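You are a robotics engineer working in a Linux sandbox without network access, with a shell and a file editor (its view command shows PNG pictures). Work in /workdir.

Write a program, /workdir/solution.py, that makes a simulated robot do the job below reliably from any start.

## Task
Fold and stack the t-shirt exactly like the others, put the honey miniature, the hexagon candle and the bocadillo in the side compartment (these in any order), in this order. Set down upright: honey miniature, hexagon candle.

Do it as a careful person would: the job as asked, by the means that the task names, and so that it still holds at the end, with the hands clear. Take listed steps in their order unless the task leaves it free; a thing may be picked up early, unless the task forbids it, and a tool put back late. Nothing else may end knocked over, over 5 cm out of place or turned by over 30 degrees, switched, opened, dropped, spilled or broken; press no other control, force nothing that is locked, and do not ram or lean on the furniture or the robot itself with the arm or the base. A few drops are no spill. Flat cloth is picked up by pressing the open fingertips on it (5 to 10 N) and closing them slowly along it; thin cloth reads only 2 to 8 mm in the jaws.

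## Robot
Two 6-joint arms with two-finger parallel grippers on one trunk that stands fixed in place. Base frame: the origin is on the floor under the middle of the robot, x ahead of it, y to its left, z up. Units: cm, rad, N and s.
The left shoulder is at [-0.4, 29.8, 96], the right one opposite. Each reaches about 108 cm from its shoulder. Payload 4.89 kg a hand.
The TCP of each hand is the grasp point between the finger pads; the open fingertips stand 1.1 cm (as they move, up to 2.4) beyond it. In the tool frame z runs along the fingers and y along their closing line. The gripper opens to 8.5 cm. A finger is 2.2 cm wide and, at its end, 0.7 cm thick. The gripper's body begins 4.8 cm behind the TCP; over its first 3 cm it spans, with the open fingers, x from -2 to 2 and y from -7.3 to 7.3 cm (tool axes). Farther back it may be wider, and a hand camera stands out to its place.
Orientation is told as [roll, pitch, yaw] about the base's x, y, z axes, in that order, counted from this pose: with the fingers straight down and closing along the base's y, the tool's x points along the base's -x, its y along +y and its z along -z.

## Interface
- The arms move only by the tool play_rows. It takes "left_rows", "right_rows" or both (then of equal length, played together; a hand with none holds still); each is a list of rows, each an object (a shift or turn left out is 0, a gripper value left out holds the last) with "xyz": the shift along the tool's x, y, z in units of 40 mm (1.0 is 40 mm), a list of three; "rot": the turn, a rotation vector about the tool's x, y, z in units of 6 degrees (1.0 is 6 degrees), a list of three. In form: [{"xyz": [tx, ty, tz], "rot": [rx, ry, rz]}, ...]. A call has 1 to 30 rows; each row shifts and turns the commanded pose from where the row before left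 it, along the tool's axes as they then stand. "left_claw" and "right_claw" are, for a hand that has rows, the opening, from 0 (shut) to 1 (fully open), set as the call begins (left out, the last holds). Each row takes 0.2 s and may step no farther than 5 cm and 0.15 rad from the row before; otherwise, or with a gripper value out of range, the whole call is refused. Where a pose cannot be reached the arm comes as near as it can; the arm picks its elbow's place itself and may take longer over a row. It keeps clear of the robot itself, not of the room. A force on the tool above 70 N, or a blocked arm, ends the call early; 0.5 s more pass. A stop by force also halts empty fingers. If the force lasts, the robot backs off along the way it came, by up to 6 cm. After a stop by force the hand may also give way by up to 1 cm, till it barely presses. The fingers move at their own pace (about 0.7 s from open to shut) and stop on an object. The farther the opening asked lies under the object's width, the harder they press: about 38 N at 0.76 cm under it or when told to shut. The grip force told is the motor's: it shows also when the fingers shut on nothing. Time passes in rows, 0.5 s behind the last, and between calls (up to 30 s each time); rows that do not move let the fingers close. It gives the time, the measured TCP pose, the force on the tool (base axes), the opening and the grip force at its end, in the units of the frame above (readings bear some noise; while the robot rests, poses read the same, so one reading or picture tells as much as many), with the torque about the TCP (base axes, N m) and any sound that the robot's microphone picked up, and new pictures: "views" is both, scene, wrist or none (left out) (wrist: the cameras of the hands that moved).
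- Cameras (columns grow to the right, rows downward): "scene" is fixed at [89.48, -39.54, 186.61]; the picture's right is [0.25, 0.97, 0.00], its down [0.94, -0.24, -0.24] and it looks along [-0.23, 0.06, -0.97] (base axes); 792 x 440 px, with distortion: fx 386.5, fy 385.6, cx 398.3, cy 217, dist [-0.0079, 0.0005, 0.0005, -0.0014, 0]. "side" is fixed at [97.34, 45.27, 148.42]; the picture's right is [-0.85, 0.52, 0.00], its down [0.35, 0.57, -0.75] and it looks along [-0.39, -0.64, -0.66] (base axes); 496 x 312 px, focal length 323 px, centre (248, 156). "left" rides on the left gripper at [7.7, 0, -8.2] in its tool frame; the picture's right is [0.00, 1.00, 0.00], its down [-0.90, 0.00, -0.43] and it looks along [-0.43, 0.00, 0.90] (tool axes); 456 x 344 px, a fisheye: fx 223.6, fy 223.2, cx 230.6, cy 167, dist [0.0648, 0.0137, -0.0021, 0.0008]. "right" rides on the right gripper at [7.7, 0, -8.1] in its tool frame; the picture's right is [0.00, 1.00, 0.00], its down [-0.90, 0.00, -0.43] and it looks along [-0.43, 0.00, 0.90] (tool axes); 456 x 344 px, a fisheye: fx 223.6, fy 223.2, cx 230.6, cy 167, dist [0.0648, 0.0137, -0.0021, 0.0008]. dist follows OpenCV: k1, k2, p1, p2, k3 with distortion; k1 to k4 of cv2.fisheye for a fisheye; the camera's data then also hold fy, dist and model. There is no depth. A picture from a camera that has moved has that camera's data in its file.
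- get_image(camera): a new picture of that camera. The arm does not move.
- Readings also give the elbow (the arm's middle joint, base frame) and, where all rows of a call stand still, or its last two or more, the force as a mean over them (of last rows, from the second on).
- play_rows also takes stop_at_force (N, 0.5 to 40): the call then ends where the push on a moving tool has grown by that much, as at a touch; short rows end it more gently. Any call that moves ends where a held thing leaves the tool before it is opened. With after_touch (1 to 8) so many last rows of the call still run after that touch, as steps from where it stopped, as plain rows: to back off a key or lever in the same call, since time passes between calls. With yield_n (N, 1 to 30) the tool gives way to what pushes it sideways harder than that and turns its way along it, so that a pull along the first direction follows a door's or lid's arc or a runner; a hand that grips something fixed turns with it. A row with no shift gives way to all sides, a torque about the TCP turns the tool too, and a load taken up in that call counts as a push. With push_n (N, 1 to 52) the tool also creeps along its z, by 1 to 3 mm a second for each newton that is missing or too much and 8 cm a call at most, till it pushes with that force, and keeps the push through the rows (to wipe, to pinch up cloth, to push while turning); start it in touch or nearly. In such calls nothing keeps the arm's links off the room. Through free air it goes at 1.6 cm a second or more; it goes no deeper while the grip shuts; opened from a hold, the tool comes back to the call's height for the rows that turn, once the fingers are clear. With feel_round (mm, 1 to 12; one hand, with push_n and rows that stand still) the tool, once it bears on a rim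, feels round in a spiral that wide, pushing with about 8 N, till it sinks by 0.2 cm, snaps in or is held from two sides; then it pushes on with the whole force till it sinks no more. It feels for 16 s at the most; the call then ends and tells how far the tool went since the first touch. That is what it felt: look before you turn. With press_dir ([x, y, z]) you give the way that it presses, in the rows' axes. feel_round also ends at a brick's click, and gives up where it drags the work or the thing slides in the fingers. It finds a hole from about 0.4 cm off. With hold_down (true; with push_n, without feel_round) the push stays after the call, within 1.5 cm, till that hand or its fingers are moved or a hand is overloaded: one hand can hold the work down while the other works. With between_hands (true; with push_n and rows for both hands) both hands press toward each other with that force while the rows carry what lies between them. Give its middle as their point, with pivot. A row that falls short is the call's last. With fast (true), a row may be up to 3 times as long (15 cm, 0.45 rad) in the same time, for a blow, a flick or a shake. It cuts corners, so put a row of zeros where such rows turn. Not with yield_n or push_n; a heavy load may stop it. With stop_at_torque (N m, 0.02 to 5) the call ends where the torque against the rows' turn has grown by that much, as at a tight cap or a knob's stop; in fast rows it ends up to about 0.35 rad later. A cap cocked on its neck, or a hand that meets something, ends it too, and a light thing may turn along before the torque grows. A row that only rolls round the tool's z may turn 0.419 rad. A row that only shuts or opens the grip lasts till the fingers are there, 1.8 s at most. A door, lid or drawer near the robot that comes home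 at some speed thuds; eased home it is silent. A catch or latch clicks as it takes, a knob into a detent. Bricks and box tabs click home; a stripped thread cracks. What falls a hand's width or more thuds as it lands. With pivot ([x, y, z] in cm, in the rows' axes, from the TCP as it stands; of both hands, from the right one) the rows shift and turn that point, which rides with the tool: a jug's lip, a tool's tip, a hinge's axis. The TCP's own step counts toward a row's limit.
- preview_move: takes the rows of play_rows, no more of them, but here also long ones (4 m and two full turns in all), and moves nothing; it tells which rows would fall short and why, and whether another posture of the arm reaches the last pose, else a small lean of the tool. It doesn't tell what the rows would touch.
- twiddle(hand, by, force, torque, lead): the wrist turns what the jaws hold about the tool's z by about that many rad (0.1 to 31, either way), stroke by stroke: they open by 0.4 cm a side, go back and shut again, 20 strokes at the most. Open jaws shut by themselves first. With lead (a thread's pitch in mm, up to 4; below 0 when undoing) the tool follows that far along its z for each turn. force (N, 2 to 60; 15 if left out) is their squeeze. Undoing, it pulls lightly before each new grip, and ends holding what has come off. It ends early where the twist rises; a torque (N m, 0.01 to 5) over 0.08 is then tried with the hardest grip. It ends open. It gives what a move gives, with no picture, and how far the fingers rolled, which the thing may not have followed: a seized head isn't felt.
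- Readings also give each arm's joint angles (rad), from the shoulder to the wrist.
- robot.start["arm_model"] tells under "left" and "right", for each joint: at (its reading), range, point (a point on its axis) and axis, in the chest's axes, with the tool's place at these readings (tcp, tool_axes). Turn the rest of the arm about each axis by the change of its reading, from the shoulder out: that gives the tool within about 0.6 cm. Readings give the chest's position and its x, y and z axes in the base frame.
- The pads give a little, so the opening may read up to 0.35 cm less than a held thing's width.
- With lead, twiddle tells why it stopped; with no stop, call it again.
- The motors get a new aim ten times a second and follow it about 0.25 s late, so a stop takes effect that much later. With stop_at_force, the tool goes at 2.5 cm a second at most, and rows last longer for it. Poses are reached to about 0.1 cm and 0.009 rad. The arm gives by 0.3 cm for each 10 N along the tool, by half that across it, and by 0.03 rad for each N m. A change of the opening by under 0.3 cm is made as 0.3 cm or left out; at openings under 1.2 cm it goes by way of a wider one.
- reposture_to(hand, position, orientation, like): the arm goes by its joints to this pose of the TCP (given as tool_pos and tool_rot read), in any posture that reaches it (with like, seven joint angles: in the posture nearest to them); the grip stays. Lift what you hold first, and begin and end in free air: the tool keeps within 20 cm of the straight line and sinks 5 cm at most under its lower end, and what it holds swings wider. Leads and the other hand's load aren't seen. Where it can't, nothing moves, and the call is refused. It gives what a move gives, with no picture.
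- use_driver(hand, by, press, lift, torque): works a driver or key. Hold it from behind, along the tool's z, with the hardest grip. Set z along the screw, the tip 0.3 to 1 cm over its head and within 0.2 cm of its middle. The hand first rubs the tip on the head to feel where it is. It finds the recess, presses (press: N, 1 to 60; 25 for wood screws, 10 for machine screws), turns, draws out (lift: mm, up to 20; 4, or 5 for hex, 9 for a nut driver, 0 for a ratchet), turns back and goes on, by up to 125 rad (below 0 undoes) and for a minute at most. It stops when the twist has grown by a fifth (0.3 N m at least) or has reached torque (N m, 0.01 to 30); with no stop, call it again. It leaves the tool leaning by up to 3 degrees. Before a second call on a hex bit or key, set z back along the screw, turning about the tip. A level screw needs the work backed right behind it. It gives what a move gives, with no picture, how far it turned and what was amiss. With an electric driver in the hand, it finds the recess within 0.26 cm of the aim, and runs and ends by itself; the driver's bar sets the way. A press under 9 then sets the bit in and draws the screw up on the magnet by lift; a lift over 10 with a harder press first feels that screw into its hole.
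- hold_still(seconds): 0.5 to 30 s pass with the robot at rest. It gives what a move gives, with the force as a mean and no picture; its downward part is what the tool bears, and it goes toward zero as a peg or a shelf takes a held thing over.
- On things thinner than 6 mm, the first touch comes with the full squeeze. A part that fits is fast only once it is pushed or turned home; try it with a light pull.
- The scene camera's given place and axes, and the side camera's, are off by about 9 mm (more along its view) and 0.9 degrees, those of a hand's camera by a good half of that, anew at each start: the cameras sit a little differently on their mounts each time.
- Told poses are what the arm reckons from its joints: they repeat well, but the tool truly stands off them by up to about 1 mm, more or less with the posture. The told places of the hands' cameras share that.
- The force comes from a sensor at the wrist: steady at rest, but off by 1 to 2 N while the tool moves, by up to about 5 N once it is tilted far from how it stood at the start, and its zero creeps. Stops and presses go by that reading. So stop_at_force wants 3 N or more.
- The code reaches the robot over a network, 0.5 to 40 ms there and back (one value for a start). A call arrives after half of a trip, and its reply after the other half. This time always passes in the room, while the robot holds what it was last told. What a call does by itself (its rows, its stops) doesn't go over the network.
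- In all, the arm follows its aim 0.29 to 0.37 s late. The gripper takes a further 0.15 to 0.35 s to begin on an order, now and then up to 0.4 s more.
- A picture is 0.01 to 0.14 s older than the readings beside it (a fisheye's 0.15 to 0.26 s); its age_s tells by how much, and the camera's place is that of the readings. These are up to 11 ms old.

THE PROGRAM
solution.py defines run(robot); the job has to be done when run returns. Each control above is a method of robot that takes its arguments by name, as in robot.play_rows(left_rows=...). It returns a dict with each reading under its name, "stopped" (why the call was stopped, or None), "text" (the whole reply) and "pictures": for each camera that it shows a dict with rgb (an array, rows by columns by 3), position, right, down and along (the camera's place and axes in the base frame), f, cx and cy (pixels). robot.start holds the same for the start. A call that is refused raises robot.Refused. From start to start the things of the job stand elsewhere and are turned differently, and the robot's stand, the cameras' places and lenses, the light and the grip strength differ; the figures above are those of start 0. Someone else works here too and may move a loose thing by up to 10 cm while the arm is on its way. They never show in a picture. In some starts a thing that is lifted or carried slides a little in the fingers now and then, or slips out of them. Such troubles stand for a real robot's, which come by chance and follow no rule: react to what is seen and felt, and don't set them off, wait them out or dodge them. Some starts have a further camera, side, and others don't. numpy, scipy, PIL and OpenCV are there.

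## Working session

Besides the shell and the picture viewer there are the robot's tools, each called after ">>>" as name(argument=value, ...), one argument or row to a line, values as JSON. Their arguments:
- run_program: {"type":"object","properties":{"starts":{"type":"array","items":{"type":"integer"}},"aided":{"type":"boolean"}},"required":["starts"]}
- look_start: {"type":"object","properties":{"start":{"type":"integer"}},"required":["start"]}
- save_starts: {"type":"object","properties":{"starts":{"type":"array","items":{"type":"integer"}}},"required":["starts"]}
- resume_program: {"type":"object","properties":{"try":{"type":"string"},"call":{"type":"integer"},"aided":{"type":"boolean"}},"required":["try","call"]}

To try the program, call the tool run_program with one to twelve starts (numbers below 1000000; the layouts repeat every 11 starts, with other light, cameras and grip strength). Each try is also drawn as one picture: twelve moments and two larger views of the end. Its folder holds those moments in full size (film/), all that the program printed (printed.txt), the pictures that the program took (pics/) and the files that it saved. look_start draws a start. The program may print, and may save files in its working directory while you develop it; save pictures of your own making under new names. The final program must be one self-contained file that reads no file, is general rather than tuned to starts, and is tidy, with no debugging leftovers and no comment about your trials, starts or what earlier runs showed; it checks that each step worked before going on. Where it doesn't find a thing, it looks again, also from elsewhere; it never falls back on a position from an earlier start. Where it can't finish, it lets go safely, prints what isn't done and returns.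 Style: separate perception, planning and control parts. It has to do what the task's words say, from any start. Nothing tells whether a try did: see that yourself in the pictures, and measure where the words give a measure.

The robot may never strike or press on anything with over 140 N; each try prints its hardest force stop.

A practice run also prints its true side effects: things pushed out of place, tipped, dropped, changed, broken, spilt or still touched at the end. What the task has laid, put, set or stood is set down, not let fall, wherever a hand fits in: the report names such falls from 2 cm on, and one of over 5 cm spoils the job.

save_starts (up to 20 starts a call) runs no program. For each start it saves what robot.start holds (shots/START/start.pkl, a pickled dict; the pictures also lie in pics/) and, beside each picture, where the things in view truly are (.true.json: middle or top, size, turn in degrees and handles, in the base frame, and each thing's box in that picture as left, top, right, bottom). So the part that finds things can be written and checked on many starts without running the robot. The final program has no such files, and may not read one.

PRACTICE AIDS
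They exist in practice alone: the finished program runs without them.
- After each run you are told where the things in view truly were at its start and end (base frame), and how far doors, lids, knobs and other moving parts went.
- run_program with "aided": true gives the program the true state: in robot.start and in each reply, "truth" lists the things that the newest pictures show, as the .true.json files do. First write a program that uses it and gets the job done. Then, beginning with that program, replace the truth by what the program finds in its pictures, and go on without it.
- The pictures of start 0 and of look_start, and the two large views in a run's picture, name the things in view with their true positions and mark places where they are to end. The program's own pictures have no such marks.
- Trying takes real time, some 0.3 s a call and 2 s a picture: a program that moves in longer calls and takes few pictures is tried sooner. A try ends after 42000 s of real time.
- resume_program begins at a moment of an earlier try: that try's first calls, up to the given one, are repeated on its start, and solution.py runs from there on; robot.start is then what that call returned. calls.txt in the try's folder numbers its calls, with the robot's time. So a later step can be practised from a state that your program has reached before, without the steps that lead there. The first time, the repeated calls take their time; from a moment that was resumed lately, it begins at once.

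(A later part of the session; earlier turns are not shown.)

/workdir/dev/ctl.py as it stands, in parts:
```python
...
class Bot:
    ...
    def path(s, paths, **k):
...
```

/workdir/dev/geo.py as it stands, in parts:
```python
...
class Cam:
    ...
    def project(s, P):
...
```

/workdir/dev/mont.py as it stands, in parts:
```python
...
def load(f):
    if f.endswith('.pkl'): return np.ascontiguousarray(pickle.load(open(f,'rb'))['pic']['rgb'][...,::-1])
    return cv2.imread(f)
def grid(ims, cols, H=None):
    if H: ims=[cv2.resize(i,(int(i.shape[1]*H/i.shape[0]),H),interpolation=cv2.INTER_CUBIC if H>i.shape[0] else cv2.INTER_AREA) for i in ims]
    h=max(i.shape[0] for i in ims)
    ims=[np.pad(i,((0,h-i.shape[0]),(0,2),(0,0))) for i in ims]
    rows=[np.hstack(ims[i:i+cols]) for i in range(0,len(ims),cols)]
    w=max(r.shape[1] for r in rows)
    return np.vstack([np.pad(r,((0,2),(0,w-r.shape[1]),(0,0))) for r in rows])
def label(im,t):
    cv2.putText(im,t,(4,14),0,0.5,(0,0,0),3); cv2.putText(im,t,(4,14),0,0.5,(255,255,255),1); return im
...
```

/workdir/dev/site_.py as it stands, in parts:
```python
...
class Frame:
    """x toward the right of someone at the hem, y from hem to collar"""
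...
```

>>> run_program(
  starts=[2,13,24,35,46,57,3,4,5,6,14,15],
  aided=true,
)

```text
start 2: the program ran to its end; ended at 209 s after 125 calls; force stops 0; side effects: none; picture: runs/008_start2/film.png
truly, at the start (base frame, cm): yellow t-shirt middle [77.2, -4.7, 77.7], its own corners (two of the hem, then the upper outer ends) [[80.7, -4.3, 74.7], [77.5, -3.0, 74.6], [71.2, 3.8, 74.6], [79.7, -14.6, 75.0]], the middle of its top edge [73.0, -6.9, 74.7], 19% lying open; honey miniature middle [73.7, 45.1, 78.1], turned 86.0 degrees; side compartment top [97.6, 70.1, 75.1], turned 86.0 degrees; hexagon candle middle [74.2, 52.4, 77.8], turned 86.0 degrees; bocadillo middle [74.7, 60.3, 76.6], turned 86.0 degrees
truly, at the end (base frame, cm): yellow t-shirt middle [98.9, 52.0, 81.0], its own corners (two of the hem, then the upper outer ends) [[104.8, 54.4, 84.4], [103.8, 52.2, 82.3], [87.5, 59.5, 80.0], [86.8, 41.3, 76.2]], the middle of its top edge [91.4, 49.4, 80.7], 26% lying open; honey miniature middle [73.7, 45.1, 78.1], turned 86.0 degrees; side compartment top [97.6, 70.1, 75.1], turned 86.0 degrees; hexagon candle middle [74.2, 52.4, 77.8], turned 86.0 degrees; bocadillo middle [74.7, 60.3, 76.6], turned 86.0 degrees; gift board middle [74.2, 52.9, 74.9], turned 86.0 degrees

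start 13: the program ran to its end; ended at 211 s after 122 calls; force stops 0; side effects: none; picture: runs/008_start13/film.png
truly, at the start (base frame, cm): yellow t-shirt middle [77.2, -4.7, 77.7], its own corners (two of the hem, then the upper outer ends) [[80.7, -4.3, 74.7], [77.5, -3.0, 74.6], [71.2, 3.8, 74.6], [79.7, -14.6, 75.0]], the middle of its top edge [73.0, -6.9, 74.7], 19% lying open; honey miniature middle [73.7, 45.1, 78.1], turned 86.0 degrees; side compartment top [97.6, 70.1, 75.1], turned 86.0 degrees; hexagon candle middle [74.2, 52.4, 77.8], turned 86.0 degrees; bocadillo middle [74.7, 60.3, 76.6], turned 86.0 degrees; gift board middle [74.2, 52.9, 74.9], turned 86.0 degrees
truly, at the end (base frame, cm): yellow t-shirt middle [94.4, 54.7, 81.0], its own corners (two of the hem, then the upper outer ends) [[84.9, 49.8, 80.3], [83.7, 48.5, 77.4], [84.7, 55.3, 77.7], [101.5, 46.5, 79.4]], the middle of its top edge [95.6, 63.6, 77.6], 29% lying open; honey miniature middle [73.7, 45.1, 78.1], turned 86.0 degrees; side compartment top [97.6, 70.1, 75.1], turned 86.0 degrees; hexagon candle middle [74.2, 52.4, 77.8], turned 86.0 degrees; bocadillo middle [74.7, 60.3, 76.6], turned 86.0 degrees; gift board middle [74.2, 52.9, 74.9], turned 86.0 degrees

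start 24: the program ran to its end; ended at 195 s after 122 calls; force stops 0; side effects: none; picture: runs/008_start24/film.png
truly, at the start (base frame, cm): yellow t-shirt middle [77.2, -4.7, 77.7], its own corners (two of the hem, then the upper outer ends) [[80.7, -4.3, 74.7], [77.5, -3.0, 74.6], [71.2, 3.8, 74.6], [79.7, -14.6, 75.0]], the middle of its top edge [73.0, -6.9, 74.7], 19% lying open; honey miniature middle [73.7, 45.1, 78.1], turned 86.0 degrees; side compartment top [97.6, 70.1, 75.1], turned 86.0 degrees; hexagon candle middle [74.2, 52.4, 77.8], turned 86.0 degrees; bocadillo middle [74.7, 60.3, 76.6], turned 86.0 degrees; gift board middle [74.2, 52.9, 74.9], turned 86.0 degrees
truly, at the end (base frame, cm): yellow t-shirt middle [96.4, 51.6, 80.7], its own corners (two of the hem, then the upper outer ends) [[79.7, 50.3, 76.5], [86.7, 54.8, 81.0], [102.6, 54.7, 79.3], [84.7, 43.3, 77.0]], the middle of its top edge [94.0, 51.0, 79.4], 28% lying open; honey miniature middle [73.7, 45.1, 78.1], turned 86.0 degrees; side compartment top [97.6, 70.1, 75.1], turned 86.0 degrees; hexagon candle middle [74.2, 52.4, 77.8], turned 86.0 degrees; bocadillo middle [74.7, 60.3, 76.6], turned 86.0 degrees; gift board middle [74.2, 52.9, 74.9], turned 86.0 degrees

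start 35: the program ran to its end; ended at 194 s after 121 calls; force stops 0; side effects: none; picture: runs/008_start35/film.png
truly, at the start (base frame, cm): yellow t-shirt middle [77.2, -4.7, 77.7], its own corners (two of the hem, then the upper outer ends) [[80.7, -4.3, 74.7], [77.5, -3.0, 74.6], [71.2, 3.8, 74.6], [79.7, -14.6, 75.0]], the middle of its top edge [73.0, -6.9, 74.7], 19% lying open; honey miniature middle [73.7, 45.1, 78.1], turned 86.0 degrees; side compartment top [97.6, 70.1, 75.1], turned 86.0 degrees; hexagon candle middle [74.2, 52.4, 77.8], turned 86.0 degrees; bocadillo middle [74.7, 60.3, 76.6], turned 86.0 degrees; gift board middle [74.2, 52.9, 74.9], turned 86.0 degrees
truly, at the end (base frame, cm): yellow t-shirt middle [97.8, 52.5, 81.3], its own corners (two of the hem, then the upper outer ends) [[105.5, 54.2, 84.1], [104.2, 50.7, 84.3], [86.7, 60.0, 81.6], [84.1, 45.4, 78.9]], the middle of its top edge [90.1, 51.2, 80.7], 26% lying open; honey miniature middle [73.7, 45.1, 78.1], turned 86.0 degrees; side compartment top [97.6, 70.1, 75.1], turned 86.0 degrees; hexagon candle middle [74.2, 52.4, 77.8], turned 86.0 degrees; bocadillo middle [74.7, 60.3, 76.6], turned 86.0 degrees; gift board middle [74.2, 52.9, 74.9], turned 86.0 degrees

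start 46: the program ran to its end; ended at 209 s after 121 calls; force stops 0; side effects: none; picture: runs/008_start46/film.png
truly, at the start (base frame, cm): yellow t-shirt middle [77.2, -4.7, 77.7], its own corners (two of the hem, then the upper outer ends) [[80.7, -4.3, 74.7], [77.5, -3.0, 74.6], [71.2, 3.8, 74.6], [79.7, -14.6, 75.0]], the middle of its top edge [73.0, -6.9, 74.7], 19% lying open; honey miniature middle [73.7, 45.1, 78.1], turned 86.0 degrees; side compartment top [97.6, 70.1, 75.1], turned 86.0 degrees; hexagon candle middle [74.2, 52.4, 77.8], turned 86.0 degrees; bocadillo middle [74.7, 60.3, 76.6], turned 86.0 degrees; gift board middle [74.2, 52.9, 74.9], turned 86.0 degrees
truly, at the end (base frame, cm): yellow t-shirt middle [93.5, 54.0, 80.9], its own corners (two of the hem, then the upper outer ends) [[94.7, 53.0, 85.9], [105.5, 52.0, 83.9], [81.2, 61.8, 76.2], [83.9, 46.8, 75.4]], the middle of its top edge [87.3, 61.5, 79.0], 29% lying open; honey miniature middle [73.7, 45.1, 78.1], turned 86.0 degrees; side compartment top [97.6, 70.1, 75.1], turned 86.0 degrees; hexagon candle middle [74.2, 52.4, 77.8], turned 86.0 degrees; bocadillo middle [74.7, 60.3, 76.6], turned 86.0 degrees; gift board middle [74.2, 52.9, 74.9], turned 86.0 degrees

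start 57: the program ran to its end; ended at 193 s after 120 calls; force stops 0; side effects: none; picture: runs/008_start57/film.png
truly, at the start (base frame, cm): yellow t-shirt middle [77.2, -4.7, 77.7], its own corners (two of the hem, then the upper outer ends) [[80.7, -4.3, 74.7], [77.5, -3.0, 74.6], [71.2, 3.8, 74.6], [79.7, -14.6, 75.0]], the middle of its top edge [73.0, -6.9, 74.7], 19% lying open; honey miniature middle [73.7, 45.1, 78.1], turned 86.0 degrees; side compartment top [97.6, 70.1, 75.1], turned 86.0 degrees; hexagon candle middle [74.2, 52.4, 77.8], turned 86.0 degrees; bocadillo middle [74.7, 60.3, 76.6], turned 86.0 degrees; gift board middle [74.2, 52.9, 74.9], turned 86.0 degrees
truly, at the end (base frame, cm): yellow t-shirt middle [103.8, 52.0, 80.9], its own corners (two of the hem, then the upper outer ends) [[115.3, 50.3, 76.5], [106.9, 50.8, 86.3], [88.8, 59.4, 79.6], [103.8, 45.1, 81.5]], the middle of its top edge [92.3, 53.5, 80.6], 25% lying open; honey miniature middle [73.7, 45.1, 78.1], turned 86.0 degrees; side compartment top [97.6, 70.1, 75.1], turned 86.0 degrees; hexagon candle middle [74.2, 52.4, 77.8], turned 86.0 degrees; bocadillo middle [74.7, 60.3, 76.6], turned 86.0 degrees; gift board middle [74.2, 52.9, 74.9], turned 86.0 degrees

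start 3: the program ran to its end; ended at 173 s after 114 calls; force stops 0; side effects: none; picture: runs/008_start3/film.png
truly, at the start (base frame, cm): yellow t-shirt middle [82.4, -68.8, 77.7], its own corners (two of the hem, then the upper outer ends) [[85.0, -66.4, 74.7], [81.6, -67.3, 74.6], [72.4, -65.7, 74.6], [90.3, -75.2, 75.0]], the middle of its top edge [80.4, -73.1, 74.7], 19% lying open; honey miniature middle [43.4, -29.7, 78.1], turned -45.0 degrees; side compartment top [46.5, 2.8, 75.1], turned 146.0 degrees; hexagon candle middle [48.6, -34.9, 77.8], turned -45.0 degrees; bocadillo middle [54.2, -40.4, 76.6], turned -45.0 degrees; folded yellow t-shirt middle [61.0, -7.1, 78.2], turned 146.0 degrees; gift hamper middle [57.0, -4.4, 76.3], turned 146.0 degrees; folded yellow t-shirt middle [61.2, -7.8, 76.1], turned 145.0 degrees; gift board middle [49.0, -35.2, 74.9], turned -45.0 degrees
truly, at the end (base frame, cm): yellow t-shirt middle [72.9, -12.7, 78.4], its own corners (two of the hem, then the upper outer ends) [[90.2, -25.0, 74.7], [76.0, -23.6, 74.7], [72.5, -9.8, 80.4], [80.8, -10.1, 76.2]], the middle of its top edge [58.5, -4.5, 82.2], 31% lying open; honey miniature middle [43.4, -29.7, 78.1], turned -45.0 degrees; side compartment top [46.5, 2.8, 75.1], turned 146.0 degrees; hexagon candle middle [48.6, -34.9, 77.8], turned -45.0 degrees; bocadillo middle [54.2, -40.4, 76.6], turned -45.0 degrees

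start 4: the program ran to its end; ended at 185 s after 113 calls; force stops 0; side effects: none; picture: runs/008_start4/film.png
truly, at the start (base frame, cm): yellow t-shirt middle [89.9, -82.7, 77.7], its own corners (two of the hem, then the upper outer ends) [[92.7, -80.4, 74.7], [89.2, -81.1, 74.6], [80.2, -78.8, 74.6], [97.3, -89.6, 75.0]], the middle of its top edge [87.6, -86.8, 74.7], 19% lying open; honey miniature middle [51.3, -40.7, 78.1], turned 156.0 degrees; side compartment top [44.4, -5.0, 75.1], turned 142.0 degrees; hexagon candle middle [44.6, -37.7, 77.8], turned 156.0 degrees; bocadillo middle [37.4, -34.5, 76.6], turned 156.0 degrees; folded yellow t-shirt middle [58.4, -15.7, 78.2], turned 143.0 degrees; gift hamper middle [54.5, -12.8, 76.3], turned 142.0 degrees; folded yellow t-shirt middle [58.5, -16.5, 76.1], turned 142.0 degrees; gift board middle [44.1, -37.5, 74.9], turned 156.0 degrees
truly, at the end (base frame, cm): yellow t-shirt middle [57.3, -18.0, 81.1], its own corners (two of the hem, then the upper outer ends) [[60.0, -17.5, 82.2], [58.5, -15.6, 83.0], [58.0, -21.6, 79.4], [59.9, -27.5, 79.5]], the middle of its top edge [57.2, -27.6, 79.6], 28% lying open; honey miniature middle [51.3, -40.7, 78.1], turned 156.0 degrees; side compartment top [44.4, -5.0, 75.1], turned 142.0 degrees; hexagon candle middle [44.6, -37.7, 77.8], turned 156.0 degrees; bocadillo middle [37.4, -34.5, 76.6], turned 156.0 degrees

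start 5: the program ran to its end; ended at 193 s after 115 calls; force stops 1, the hardest at 70 N; side effects: none; picture: runs/008_start5/film.png
truly, at the start (base frame, cm): yellow t-shirt middle [91.8, -69.5, 77.7], its own corners (two of the hem, then the upper outer ends) [[94.5, -67.2, 74.7], [91.0, -67.9, 74.6], [82.0, -65.8, 74.6], [99.3, -76.2, 75.0]], the middle of its top edge [89.6, -73.7, 74.7], 19% lying open; honey miniature middle [49.8, -36.1, 78.1], turned 140.0 degrees; side compartment top [47.2, -3.6, 75.1], turned 150.0 degrees; hexagon candle middle [44.2, -31.5, 77.8], turned 140.0 degrees; bocadillo middle [38.1, -26.4, 76.6], turned 140.0 degrees; folded yellow t-shirt middle [62.5, -12.3, 78.2], turned 150.0 degrees; gift hamper middle [58.3, -10.0, 76.3], turned 150.0 degrees; folded yellow t-shirt middle [62.6, -12.9, 76.1], turned 150.0 degrees; gift board middle [43.8, -31.2, 74.9], turned 140.0 degrees
truly, at the end (base frame, cm): yellow t-shirt middle [68.1, -10.9, 80.2], its own corners (two of the hem, then the upper outer ends) [[81.9, -19.0, 74.7], [74.8, -17.7, 74.7], [63.0, -15.1, 80.7], [69.6, -15.4, 80.7]], the middle of its top edge [56.4, -7.8, 82.5], 28% lying open; honey miniature middle [49.8, -36.1, 78.1], turned 140.0 degrees; side compartment top [47.2, -3.6, 75.1], turned 150.0 degrees; hexagon candle middle [44.2, -31.5, 77.8], turned 140.0 degrees; bocadillo middle [38.1, -26.4, 76.6], turned 140.0 degrees

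start 6: the program ran to its end; ended at 174 s after 119 calls; force stops 0; side effects: none; picture: runs/008_start6/film.png
truly, at the start (base frame, cm): yellow t-shirt middle [95.2, -59.1, 77.7], its own corners (two of the hem, then the upper outer ends) [[98.2, -57.3, 74.7], [94.7, -57.5, 74.6], [86.1, -54.0, 74.6], [101.6, -67.0, 75.0]], the middle of its top edge [92.4, -62.9, 74.7], 19% lying open; honey miniature middle [54.6, -25.8, 78.1], turned 144.0 degrees; side compartment top [54.7, 8.9, 75.1], turned 125.0 degrees; hexagon candle middle [48.7, -21.5, 77.8], turned 144.0 degrees; bocadillo middle [42.4, -16.8, 76.6], turned 144.0 degrees; folded yellow t-shirt middle [64.8, -5.5, 78.2], turned 125.0 degrees; gift hamper middle [62.0, -1.6, 76.3], turned 125.0 degrees; folded yellow t-shirt middle [64.2, -5.2, 76.1], turned 124.0 degrees; gift board middle [48.3, -21.2, 74.9], turned 144.0 degrees
truly, at the end (base frame, cm): yellow t-shirt middle [114.5, -64.7, 76.5], its own corners (two of the hem, then the upper outer ends) [[104.6, -60.7, 76.3], [110.5, -56.2, 75.8], [110.5, -51.9, 75.9], [130.0, -66.5, 74.4]], the middle of its top edge [117.0, -61.0, 79.2], 29% lying open; honey miniature middle [54.6, -25.8, 78.1], turned 144.0 degrees; side compartment top [55.3, 8.9, 75.1], turned 126.0 degrees; hexagon candle middle [48.7, -21.5, 77.8], turned 144.0 degrees; bocadillo middle [42.4, -16.8, 76.6], turned 144.0 degrees

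start 14: the program ran to its end; ended at 174 s after 116 calls; force stops 0; side effects: none; picture: runs/008_start14/film.png
truly, at the start (base frame, cm): yellow t-shirt middle [82.4, -68.8, 77.7], its own corners (two of the hem, then the upper outer ends) [[85.0, -66.4, 74.7], [81.6, -67.3, 74.6], [72.4, -65.7, 74.6], [90.3, -75.2, 75.0]], the middle of its top edge [80.4, -73.1, 74.7], 19% lying open; honey miniature middle [43.4, -29.7, 78.1], turned -45.0 degrees; side compartment top [46.5, 2.8, 75.1], turned 146.0 degrees; hexagon candle middle [48.6, -34.9, 77.8], turned -45.0 degrees; bocadillo middle [54.2, -40.4, 76.6], turned -45.0 degrees; folded yellow t-shirt middle [61.0, -7.1, 78.2], turned 146.0 degrees; folded yellow t-shirt middle [61.2, -7.8, 76.1], turned 145.0 degrees; gift hamper middle [57.0, -4.4, 76.3], turned 146.0 degrees; gift board middle [49.0, -35.2, 74.9], turned -45.0 degrees
truly, at the end (base frame, cm): yellow t-shirt middle [65.0, -7.3, 80.5], its own corners (two of the hem, then the upper outer ends) [[75.6, -12.4, 74.7], [73.9, -2.8, 79.6], [60.6, -10.0, 82.5], [69.1, -21.7, 76.0]], the middle of its top edge [61.3, -4.6, 79.5], 25% lying open; honey miniature middle [43.4, -29.7, 78.1], turned -45.0 degrees; side compartment top [46.5, 2.8, 75.1], turned 146.0 degrees; hexagon candle middle [48.6, -34.9, 77.8], turned -45.0 degrees; bocadillo middle [54.2, -40.4, 76.6], turned -45.0 degrees

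start 15: the program ran to its end; ended at 195 s after 112 calls; force stops 0; side effects: none; picture: runs/008_start15/film.png
truly, at the start (base frame, cm): yellow t-shirt middle [90.0, -82.6, 77.7], its own corners (two of the hem, then the upper outer ends) [[92.7, -80.4, 74.7], [89.2, -81.1, 74.6], [80.2, -78.8, 74.6], [97.3, -89.6, 75.0]], the middle of its top edge [87.6, -86.8, 74.7], 19% lying open; honey miniature middle [51.3, -40.7, 78.1], turned 156.0 degrees; side compartment top [44.4, -5.0, 75.1], turned 142.0 degrees; hexagon candle middle [44.6, -37.7, 77.8], turned 156.0 degrees; bocadillo middle [37.4, -34.5, 76.6], turned 156.0 degrees; gift board middle [44.2, -37.5, 74.9], turned 156.0 degrees; folded yellow t-shirt middle [58.4, -15.7, 78.2], turned 143.0 degrees; gift hamper middle [54.5, -12.8, 76.3], turned 142.0 degrees; folded yellow t-shirt middle [58.5, -16.5, 76.1], turned 142.0 degrees
truly, at the end (base frame, cm): yellow t-shirt middle [62.0, -11.3, 81.4], its own corners (two of the hem, then the upper outer ends) [[67.4, -16.6, 79.5], [52.7, -21.9, 79.4], [59.0, -16.2, 83.2], [59.1, -22.4, 81.0]], the middle of its top edge [68.2, -13.9, 79.7], 26% lying open; honey miniature middle [51.3, -40.7, 78.1], turned 156.0 degrees; side compartment top [44.4, -5.0, 75.1], turned 142.0 degrees; hexagon candle middle [44.6, -37.7, 77.8], turned 156.0 degrees; bocadillo middle [37.4, -34.5, 76.6], turned 156.0 degrees
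```

```bash
cd /workdir/dev; cat > sheet.py <<'EOF'
#!/usr/bin/env python3
"""sheet.py run out px/cm tags(regex) starts... : ortho views in the shirt frame, one row a start"""
import sys, glob, re
from mot import *; from mont import *; from site_ import Frame
def plan_view(d, res, box=(-30, 30, -8, 52), z=75.2):
    F = Frame(*d['frame']); C = Cam(d['pic']); xs = np.arange(box[0], box[1], 1/res); ys = np.arange(box[3], box[2], -1/res)
    P = F(np.stack(np.meshgrid(xs, ys), -1)); uv = C.project(np.concatenate([P, np.full(P.shape[:2] + (1,), z)], -1)).astype(np.float32)
    return np.ascontiguousarray(cv2.remap(C.rgb, uv[..., 0], uv[..., 1], cv2.INTER_CUBIC)[..., ::-1])
if __name__ == '__main__':
    run, out, res, tags = sys.argv[1], sys.argv[2], float(sys.argv[3]), sys.argv[4]; rows = []
    box = eval(os.environ.get('BOX', '(-30,30,-8,52)'))
    for s in sys.argv[5:]:
        ims = []
        for f in sorted(glob.glob(f'/workdir/runs/{run}_start{s}/[0-9]*.pkl')):
            t = os.path.basename(f)[2:].rsplit('_', 1)[0]; d = pickle.load(open(f, 'rb'))
            if re.fullmatch(tags, t) and 'frame' in d: ims.append(label(plan_view(d, res, box, 80.5 if t == 'done' else 75.2), f'{s} {t}'))
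        if ims: rows.append(grid(ims, 99))
    cv2.imwrite(f'/workdir/v/{out}.png', grid(rows, int(os.environ.get('COLS', 1))))
EOF
COLS=2 python sheet.py 008 a 3.6 'laid|after.*|hemlaid' 2 13 24 35 46 57 3 4 5 6 14 15; cut -c1-190 ../runs/008_start4/log.txt | head -100
```

```text
{'un': [('W', 0), ('Wf', 0.1), ('Py', 0)], 'w': 3, 'on': 0.7, 'shift': 0, 'order': 'sh', 'xf': 7.5, 'yp': 1.5, 'zr': 2, 'lean': 0.5, 'carry': 'end', 'aR': 0.75}
  == pile [29.6 14.5  0.2] [28.  11.3  0.1] [20.7  5.7  0.1] [39.7 12.5  0.5] [31.5  6.6  0.2] top 10.5
{'name': 'folded yellow t-shirt', 'centre': [58.4, -15.7, 78.2], 'size': [18.9, 22.9, 2.1], 'yaw': 143.0, 'tilt': 0, 'foot_top_z': [77.2, 79.3]}
#5 [11.2s r30] touch w0 R[ 78.9 -63.6] z74.39 F[-0.2  0.   1.6] w0.0 stopped in row 6 (right hand): the force on the tool changed by as much as was asked; the commanded pose now lies on the 
#7 [13.9s r37] touch w5 R[ 78.9 -63.7] z74.10 F[-0.2  0.2  1.6] w5.02 stopped in row 6 (right hand): the force on the tool changed by as much as was asked; the commanded pose now lies on the
#11 [21.1s r113]   pressed R[ 97.1 -89.4] z74.83 F[-0.9 -0.6  1.4] w5.05 
#12 [26.7s r343]   shut R[ 97.1 -89.3] z75.07 F[0.3 0.3 5.2] w0.42 
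#13 [32.2s r525] hung L[51.   1.7] z107.91 F[ 0.6 -4.5  6.4] w8.51 R[ 76.  -26.9] z139.80 F[-0.4 -2.8 -4.4] w0.34 
  hang [ 76.9 -28.  105.5] [ 79.9 -25.5  90.6] [ 68.7 -30.3  93.4] [ 76.2 -26.9 139.8] [ 77.9 -26.1 116.2]
#16 [36.5s r637] air grasp L[ 69.6 -31.5] z93.90 F[ 0.4 -4.   6.1] w0.23 R[ 76.  -26.8] z139.79 F[-0.8 -2.7 -4. ] w0.34 
#17 [40.0s r755] level L[ 54.  -48.2] z116.29 F[ 1.7 -3.8  4.7] w0.23 R[ 78.2 -78.8] z116.44 F[-0.5 -1.1 -3.5] w0.34 
   stretch 41.0 0.24
   stretch 43.0 1.31
  stretched [ 6.3  4.5 13. ] [-22.    3.9  18. ] [-22.4   2.7  40.7] [21.6  4.1 42. ] [-2.   3.  32.9]
#21 [45.6s r942] laid L[ 73.6 -30.9] z76.84 F[ 0.5 -2.9  3.9] w0.23 R[ 99.6 -64.2] z76.79 F[-0.8 -1.1 -2.6] w0.34 
  == laid [8.4 0.5 0.3] [-21.3   4.9   1.3] [-22.9  28.8   0.8] [21.7 29.5  1.1] [-1.  19.2  0.7] top 3.9
#28 [57.8s r1038] touch w0 R[ 70.1 -60.5] z74.66 F[-0.7  0.   1.7] w0.0 stopped in row 7 (right hand): the force on the tool changed by as much as was asked; the commanded pose now lies on t
  == u_W [8.4 0.5 0.3] [-21.3   4.9   1.3] [-22.9  28.8   0.8] [21.7 29.5  1.1] [-1.  19.2  0.7] top 3.9
unflop W 0
#34 [65.4s r1124]   mid R[ 86.1 -46.7] z74.71 F[-0.6 -0.3  0.6] w0.0 
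#35 [67.5s r1192]   end R[ 97.  -38.1] z74.70 F[-1.1 -0.7  0.7] w0.0 
  == after_W [ 7.  26.6  0.3] [-8.  23.   1.3] [-22.2  37.4   0.8] [20.1 45.7  1.5] [-1.2 45.5  4.9] top 4.9
  == u_Wf [ 7.  26.6  0.3] [-8.  23.   1.3] [-22.2  37.4   0.8] [20.1 45.7  1.5] [-1.2 45.5  4.9] top 4.9
unflop Wf 0.1
#42 [75.3s r1349] touch w0 R[100.2 -35.5] z75.57 F[-0.5 -0.5 -0.1] w0.0 stopped in row 8 (right hand): the force on the tool changed by as much as was asked; the commanded pose now lies on t
#43 [76.4s r1383]   mid R[ 98.4 -36.8] z75.71 F[ 0.2  0.6 -0.1] w0.0 
#44 [77.4s r1416]   end R[ 96.9 -38. ] z75.69 F[0.3 0.3 0.2] w0.0 
  == after_Wf [ 7.2 24.8  0.3] [-9.1 21.3  1.2] [-22.9  38.4   0.8] [19.9 47.2  1.4] [-0.8 40.9  4.8] top 4.8
  == u_Py [ 7.2 24.8  0.3] [-9.1 21.3  1.2] [-22.9  38.4   0.8] [19.9 47.2  1.4] [-0.8 40.9  4.8] top 4.8
unflop Py 0
#51 [84.9s r1522]   pressed R[ 95.7 -39.5] z74.54 F[-1.3  0.4  6.1] w5.09 
#52 [87.5s r1624]   shut R[ 95.7 -39.5] z74.80 F[-0.3  0.2  8.8] w0.65 
   lifted [ 6.3 27.2  0.3] [-7.1 23.8  1.3] [-22.9  38.8   0.8] [19.5 48.1  1.4] [-1.  41.8  8.9]
#55 [90.5s r1741]   there R[ 95.1 -39.9] z76.51 F[-0.2  0.4 -0.1] w0.65 
  == after_Py [ 6.4 26.7  0.3] [-7.2 23.5  1.3] [-22.9  38.8   0.7] [19.5 48.2  1.4] [-0.8 40.5  6.5] top 6.8
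fold sleeve right [19.7 19.1] 3.6
#61 [97.9s r1856]   pressed R[108.4 -50.8] z75.37 F[-0.7 -1.2  6.5] w3.08 
#62 [103.6s r2017]   shut R[108.5 -50.8] z75.35 F[-1.7  0.2  6.9] w0.23 
#63 [106.0s r2067]   there R[ 99.2 -40.4] z76.40 F[-0.2 -0.8  0.2] w0.23 
  == s1 [6.9 1.2 0.3] [-6.9 -1.2  1.3] [-21.6  14.9   0.7] [ 4.9 14.7  4.9] [ 0.7 15.   6. ] top 6.3
fold hem right [6.9 2.7] 12.8
#69 [113.5s r2178]   pressed R[ 87.7 -52. ] z74.58 F[-1.8  0.3  6.3] w3.08 
#70 [119.2s r2336]   shut R[ 87.8 -52. ] z74.63 F[-0.5  0.7  7.2] w0.46 
#71 [121.7s r2396]   there R[ 93.  -58.1] z76.40 F[0.1 0.5 0.3] w0.42 
  == h1 [13.9  0.7  0.7] [-7.2 -1.4  1.3] [-21.6  14.9   0.7] [ 5.2 14.3  4.1] [ 0.8 13.8  5.4] top 5.7
fold sleeve right [-20.1  12.1] -3.2
#77 [129.1s r2456]   pressed R[ 79.7 -28.8] z74.50 F[-1.2  0.2  5.5] w3.04 
#78 [130.6s r2493]   shut R[ 79.8 -28.9] z74.54 F[ 0.5 -0.8  5.1] w0.0 
#79 [133.0s r2521]   there R[ 89.5 -39.9] z76.49 F[-0.9  0.3 -0.9] w0.0 
  == s-1 [13.3  0.5  0.3] [-7.6 -2.1  1.3] [-22.9  15.2   0.8] [ 5.2 14.1  3.9] [ 0.1 12.4  3.7] top 5.6
fold hem right [-7.6 -0.6] -12.1
#85 [139.8s r2613]   pressed R[ 78.5 -46.6] z74.60 F[-1.8  0.6  7.6] w3.0 
#86 [145.5s r2744]   shut R[ 78.5 -46.6] z74.63 F[-1.   0.6  8.2] w0.19 
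#87 [147.1s r2783]   there R[ 73.9 -41.6] z76.61 F[-0.5 -0.4 -1.6] w0.19 
  == h-1 [13.5  0.4  0.3] [-9.5 -2.1  1.7] [-23.   15.2   0.8] [ 5.2 14.1  3.9] [ 0.2 12.2  3.8] top 5.6
halve right
#93 [154.3s r2867]   pressed R[ 83.3 -49.6] z74.44 F[-1.1  0.7  4.4] w4.52 
#94 [156.0s r2914]   shut R[ 83.3 -49.5] z74.61 F[0.9 1.1 7.5] w0.23 
#95 [158.6s r2977]   there R[ 87.7 -45.6] z77.95 F[ 0.  -1.1 -1.3] w0.23 
  == half [ 8.9 -1.6  1.2] [-6.1 -1.   0.5] [-23.   15.2   0.8] [ 5.5 13.7  3.2] [ 0.1 11.7  2.7] top 5.7
carry end
#101 [165.7s r3070]   pressed R[ 88.  -45.4] z74.02 F[-0.8 -0.3  2.8] w6.57 
#102 [168.1s r3142]   shut R[ 88.1 -45.4] z74.66 F[-0.4 -0.4 11.1] w0.68 
#104 [174.0s r3299]   over pile R[ 51.5 -25.1] z105.54 F[0.1 0.1 0.1] w0.65 
#107 [177.7s r3423]   there R[63.6 -8.7] z81.46 F[-0.7 -0.5  0.9] w0.65 
  == done [-2.4 22.5  7.8] [-0.  21.9  8.6] [-3.2 27.   5. ] [-8.3 30.5  5.1] [-6.2 32.2  5.2] top 11.0
[58.4, -15.7, 78.2] {'name': 'yellow t-shirt', 'centre': [57.3, -18.0, 81.1], 'corners': [[48.2, -12.7, 80.2], [52.2, -30.4, 80.3], [70.7, -19.0, 79.6], [64.4, -4.9, 82.7]], 'top_z': 85.4, '
#113 [184.7s r3517] end L[57.7 47.1] z112.05 F[ 0.2 -0.3 -0.2] w4.26 R[ 53.  -64.8] z112.28 F[-0.4 -0.2  0.4] w8.51 
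```

View /workdir/v/a.png

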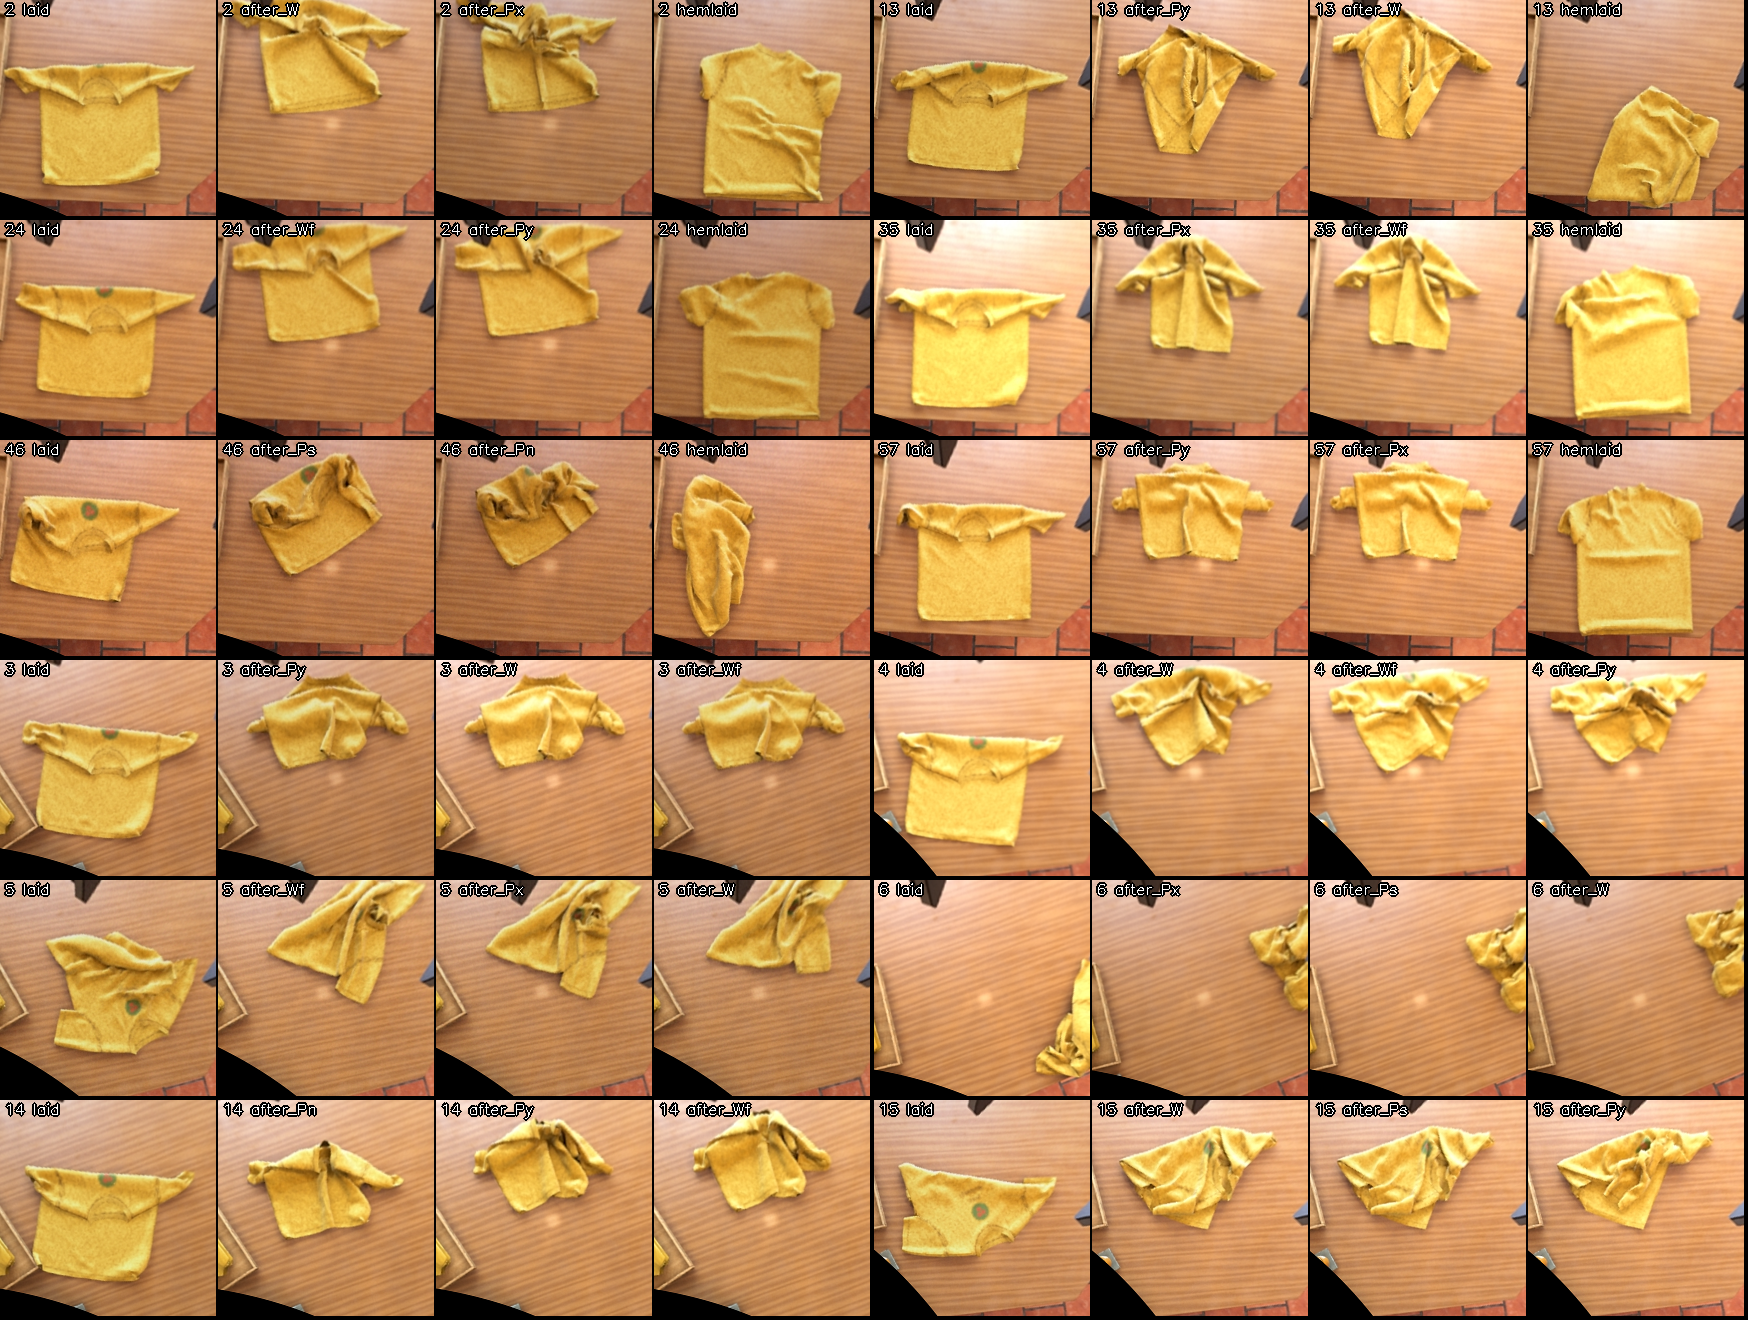

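```bash
cd /workdir/dev; BOX='(-27,27,-6,48)' python sheet.py 008 a 4.8 'hemlaid|s1|h1|s-1|h-1|half|done' 2 24 35 57; for s in 24 57; do grep -A100 '== hemlaid' ../runs/008_start$s/log.txt | cut -c1-130 | grep -v there; done
```

```text
  == hemlaid [15.8 -2.9  0.1] [-16.1  -2.4   0.3] [-22.3  32.2  -0.2] [14.3 28.7 -0.5] [ 0.4 36.2 -0.4] top 2.3
fold sleeve left [15.1 27.5] 7.7
#68 [110.4s r1961]   pressed L[89.2 -0.8] z74.96 F[-1.1  0.   0. ] w4.04 
#69 [111.7s r1994]   shifted L[88.9  1.2] z74.93 F[-0.1 -0.1  0.1] w0.24 
#69 [111.7s r1994]   shut L[88.9  1.2] z74.93 F[-0.1 -0.1  0.1] w0.24 
  == s1 [16.6  0.  -0.2] [-15.3   1.3   0.6] [-19.7  36.3  -0.2] [14.9 28.9 -0.5] [ 3.7 39.5 -0.4] top 3.6
fold hem right [16.6  6. ] 3.2
#77 [124.3s r2107]   pressed R[67.9 -4.6] z74.94 F[0.4 0.1 0.2] w3.96 
#78 [126.3s r2143]   shifted R[67.7 -2.6] z74.92 F[ 0.4 -0.2  0.2] w0.2 
#78 [126.3s r2143]   shut R[67.7 -2.6] z74.92 F[ 0.4 -0.2  0.2] w0.2 
  == h1 [8.4 3.7 2.8] [-15.4   1.3   0.6] [-19.7  36.3  -0.2] [14.9 28.8 -0.5] [ 3.7 39.5 -0.4] top 3.7
fold sleeve left [-18.2  33.5] -4.6
#86 [138.7s r2316]   pressed L[91.9 30.4] z74.92 F[-0.3 -0.2 -0.4] w3.96 
#87 [141.6s r2411]   shifted L[92.1 28.5] z74.93 F[ 0.  -0.3  1.3] w0.4 
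#87 [141.6s r2411]   shut L[92.1 28.5] z74.93 F[ 0.  -0.3  1.3] w0.4 
  == s-1 [8.2 3.7 2.5] [-16.1   3.6   0.6] [-5.4 36.6  0.9] [14.9 28.8 -0.5] [ 3.7 39.5 -0.4] top 3.8
fold hem left [-16.1   9.6] -3.7
#94 [150.7s r2559]   pressed L[68.4 25.9] z74.80 F[-0.1  0.2 -0.6] w4.04 
#95 [152.6s r2598]   shifted L[68.6 23.9] z74.78 F[ 0.1  0.3 -0.4] w0.32 
#95 [152.6s r2598]   shut L[68.6 23.9] z74.78 F[ 0.1  0.3 -0.4] w0.32 
  == h-1 [8.  3.3 1.4] [-7.   5.3  1.7] [-4.1 36.3  1.7] [14.9 28.8 -0.5] [ 3.7 39.5 -0.4] top 4.0
halve left
#102 [162.1s r2708]   pressed L[66.6 10.8] z74.93 F[-0.1  0.5 -0.9] w4.51 
#103 [163.8s r2733]   shut L[66.6 10.8] z74.94 F[-0.4  0.5 -0.6] w0.0 
  == half [8.  3.3 1.4] [-7.   5.3  1.7] [-4.  36.3  1.7] [14.9 28.8 -0.5] [ 3.7 39.5 -0.4] top 4.0
carry end
#110 [175.1s r2773]   pressed L[83.9 12.6] z74.61 F[-0.2  0.5 -0.2] w6.53 
#111 [179.0s r2895]   shut L[83.8 12.5] z74.76 F[0.  0.2 2.1] w0.43 
#113 [184.4s r3054]   over pile L[85.1 53.1] z106.00 F[-0.1 -0.1 -1.2] w0.43 
  == done [-3.1 38.7  1.4] [ 1.8 31.9  5.9] [ 2.5 16.   4.2] [-9.8 33.3  1.9] [-1.6 24.4  4.3] top 9.6
[96.5, 52.5, 78.2] {'name': 'yellow t-shirt', 'centre': [96.4, 51.6, 80.7], 'corners': [[107.5, 59.1, 82.7], [84.1, 58.7, 79.8], [
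#122 [194.8s r3283] end L[57.7 47.2] z112.11 F[0.  0.9 0. ] w8.52 R[ 57.6 -47.1] z112.11 F[-0.1  0.3  0.1] w3.52 
  == hemlaid [15.8 -1.8  0.3] [-15.1  -2.6   0.3] [-22.6  28.   -0.5] [15.1 29.5 -0.5] [-3.1 39.2  0.4] top 2.8
fold sleeve left [16.8 27. ] 6.3
#66 [110.2s r2158]   pressed L[89.9 -2. ] z74.73 F[-0.2  0.6  0.1] w5.02 
#67 [112.2s r2217]   shut L[89.9 -1.9] z74.91 F[0.1 0.2 2.1] w0.53 
  == s1 [16.9  3.5  0.3] [-13.9   2.5   0.3] [-19.2  32.9  -0.2] [ 8.9 28.9  1. ] [ 4.2 41.9 -0.4] top 4.6
fold hem right [16.9  5. ] 3.2
#75 [123.5s r2391]   pressed R[68.  -5.2] z74.75 F[-0.1 -0.2  0.9] w5.02 
#76 [125.3s r2433]   shut R[68.  -5.2] z74.74 F[0.2 0.2 1.4] w0.23 
  == h1 [2.2 3.8 2. ] [-12.8   1.6   0.2] [-19.2  32.9  -0.2] [ 9.  28.8  1. ] [ 4.2 41.9 -0.4] top 4.6
fold sleeve left [-17.7  30.1] -5.4
#84 [136.9s r2562]   pressed L[88.2 30.6] z74.61 F[-1.1  0.2  5.9] w5.08 
#85 [142.6s r2727]   shut L[88.3 30.5] z74.95 F[ 0.  -1.4  8.8] w0.33 
  == s-1 [0.9 4.7 2. ] [-14.3   3.5   0.2] [-9.4 29.6  3.4] [ 7.9 29.3  1. ] [ 2.7 42.2 -0.4] top 4.6
fold hem left [-14.3   5. ] -5.8
#92 [151.3s r2882]   pressed L[63.8 23.4] z74.54 F[0.1 0.  0.3] w5.05 
#93 [153.6s r2945]   shut L[63.9 23.4] z74.70 F[ 1.  -0.7  4. ] w0.36 
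  == h-1 [-1.6  3.9  1.4] [-5.8  4.1  1.6] [-9.9 29.2  3. ] [ 7.9 29.   0.8] [ 2.7 42.2 -0.4] top 4.4
halve left
#100 [162.1s r3059]   pressed L[66.7 10.4] z74.92 F[-0.2  0.   0.9] w4.52 
#101 [164.5s r3131]   shut L[66.8 10.5] z75.03 F[1.1 0.  3.4] w0.4 
  == half [-2.4 36.8  1.8] [ 2.5 23.5  3.7] [-9.9 29.2  2.8] [ 8.  28.8  0.7] [ 2.8 42.1 -0.4] top 5.8
carry end
#108 [174.9s r3344]   pressed L[85.4 13.3] z74.57 F[-0.4  0.2  1.6] w6.47 
#109 [177.9s r3484]   shut L[85.5 13.3] z75.05 F[0.8 1.5 8.5] w1.06 
#111 [183.1s r3682]   over pile L[85.2 53.2] z105.63 F[-0.1  0.  -0.6] w0.99 
  == done [-1.2  3.1  1.4] [-1.2 11.5 11.2] [ 6.5 30.1  4.5] [-7.  14.3  6.4] [ 0.8 26.2  5.5] top 11.4
[96.5, 52.5, 78.2] {'name': 'yellow t-shirt', 'centre': [103.8, 52.0, 80.9], 'corners': [[96.0, 63.5, 79.5], [88.8, 59.4, 79.6], [
#120 [193.4s r3942] end L[57.8 47.3] z111.89 F[ 0.3 -0.1  0.2] w8.48 R[ 57.7 -47. ] z111.98 F[0.  0.1 1.3] w3.56 
```

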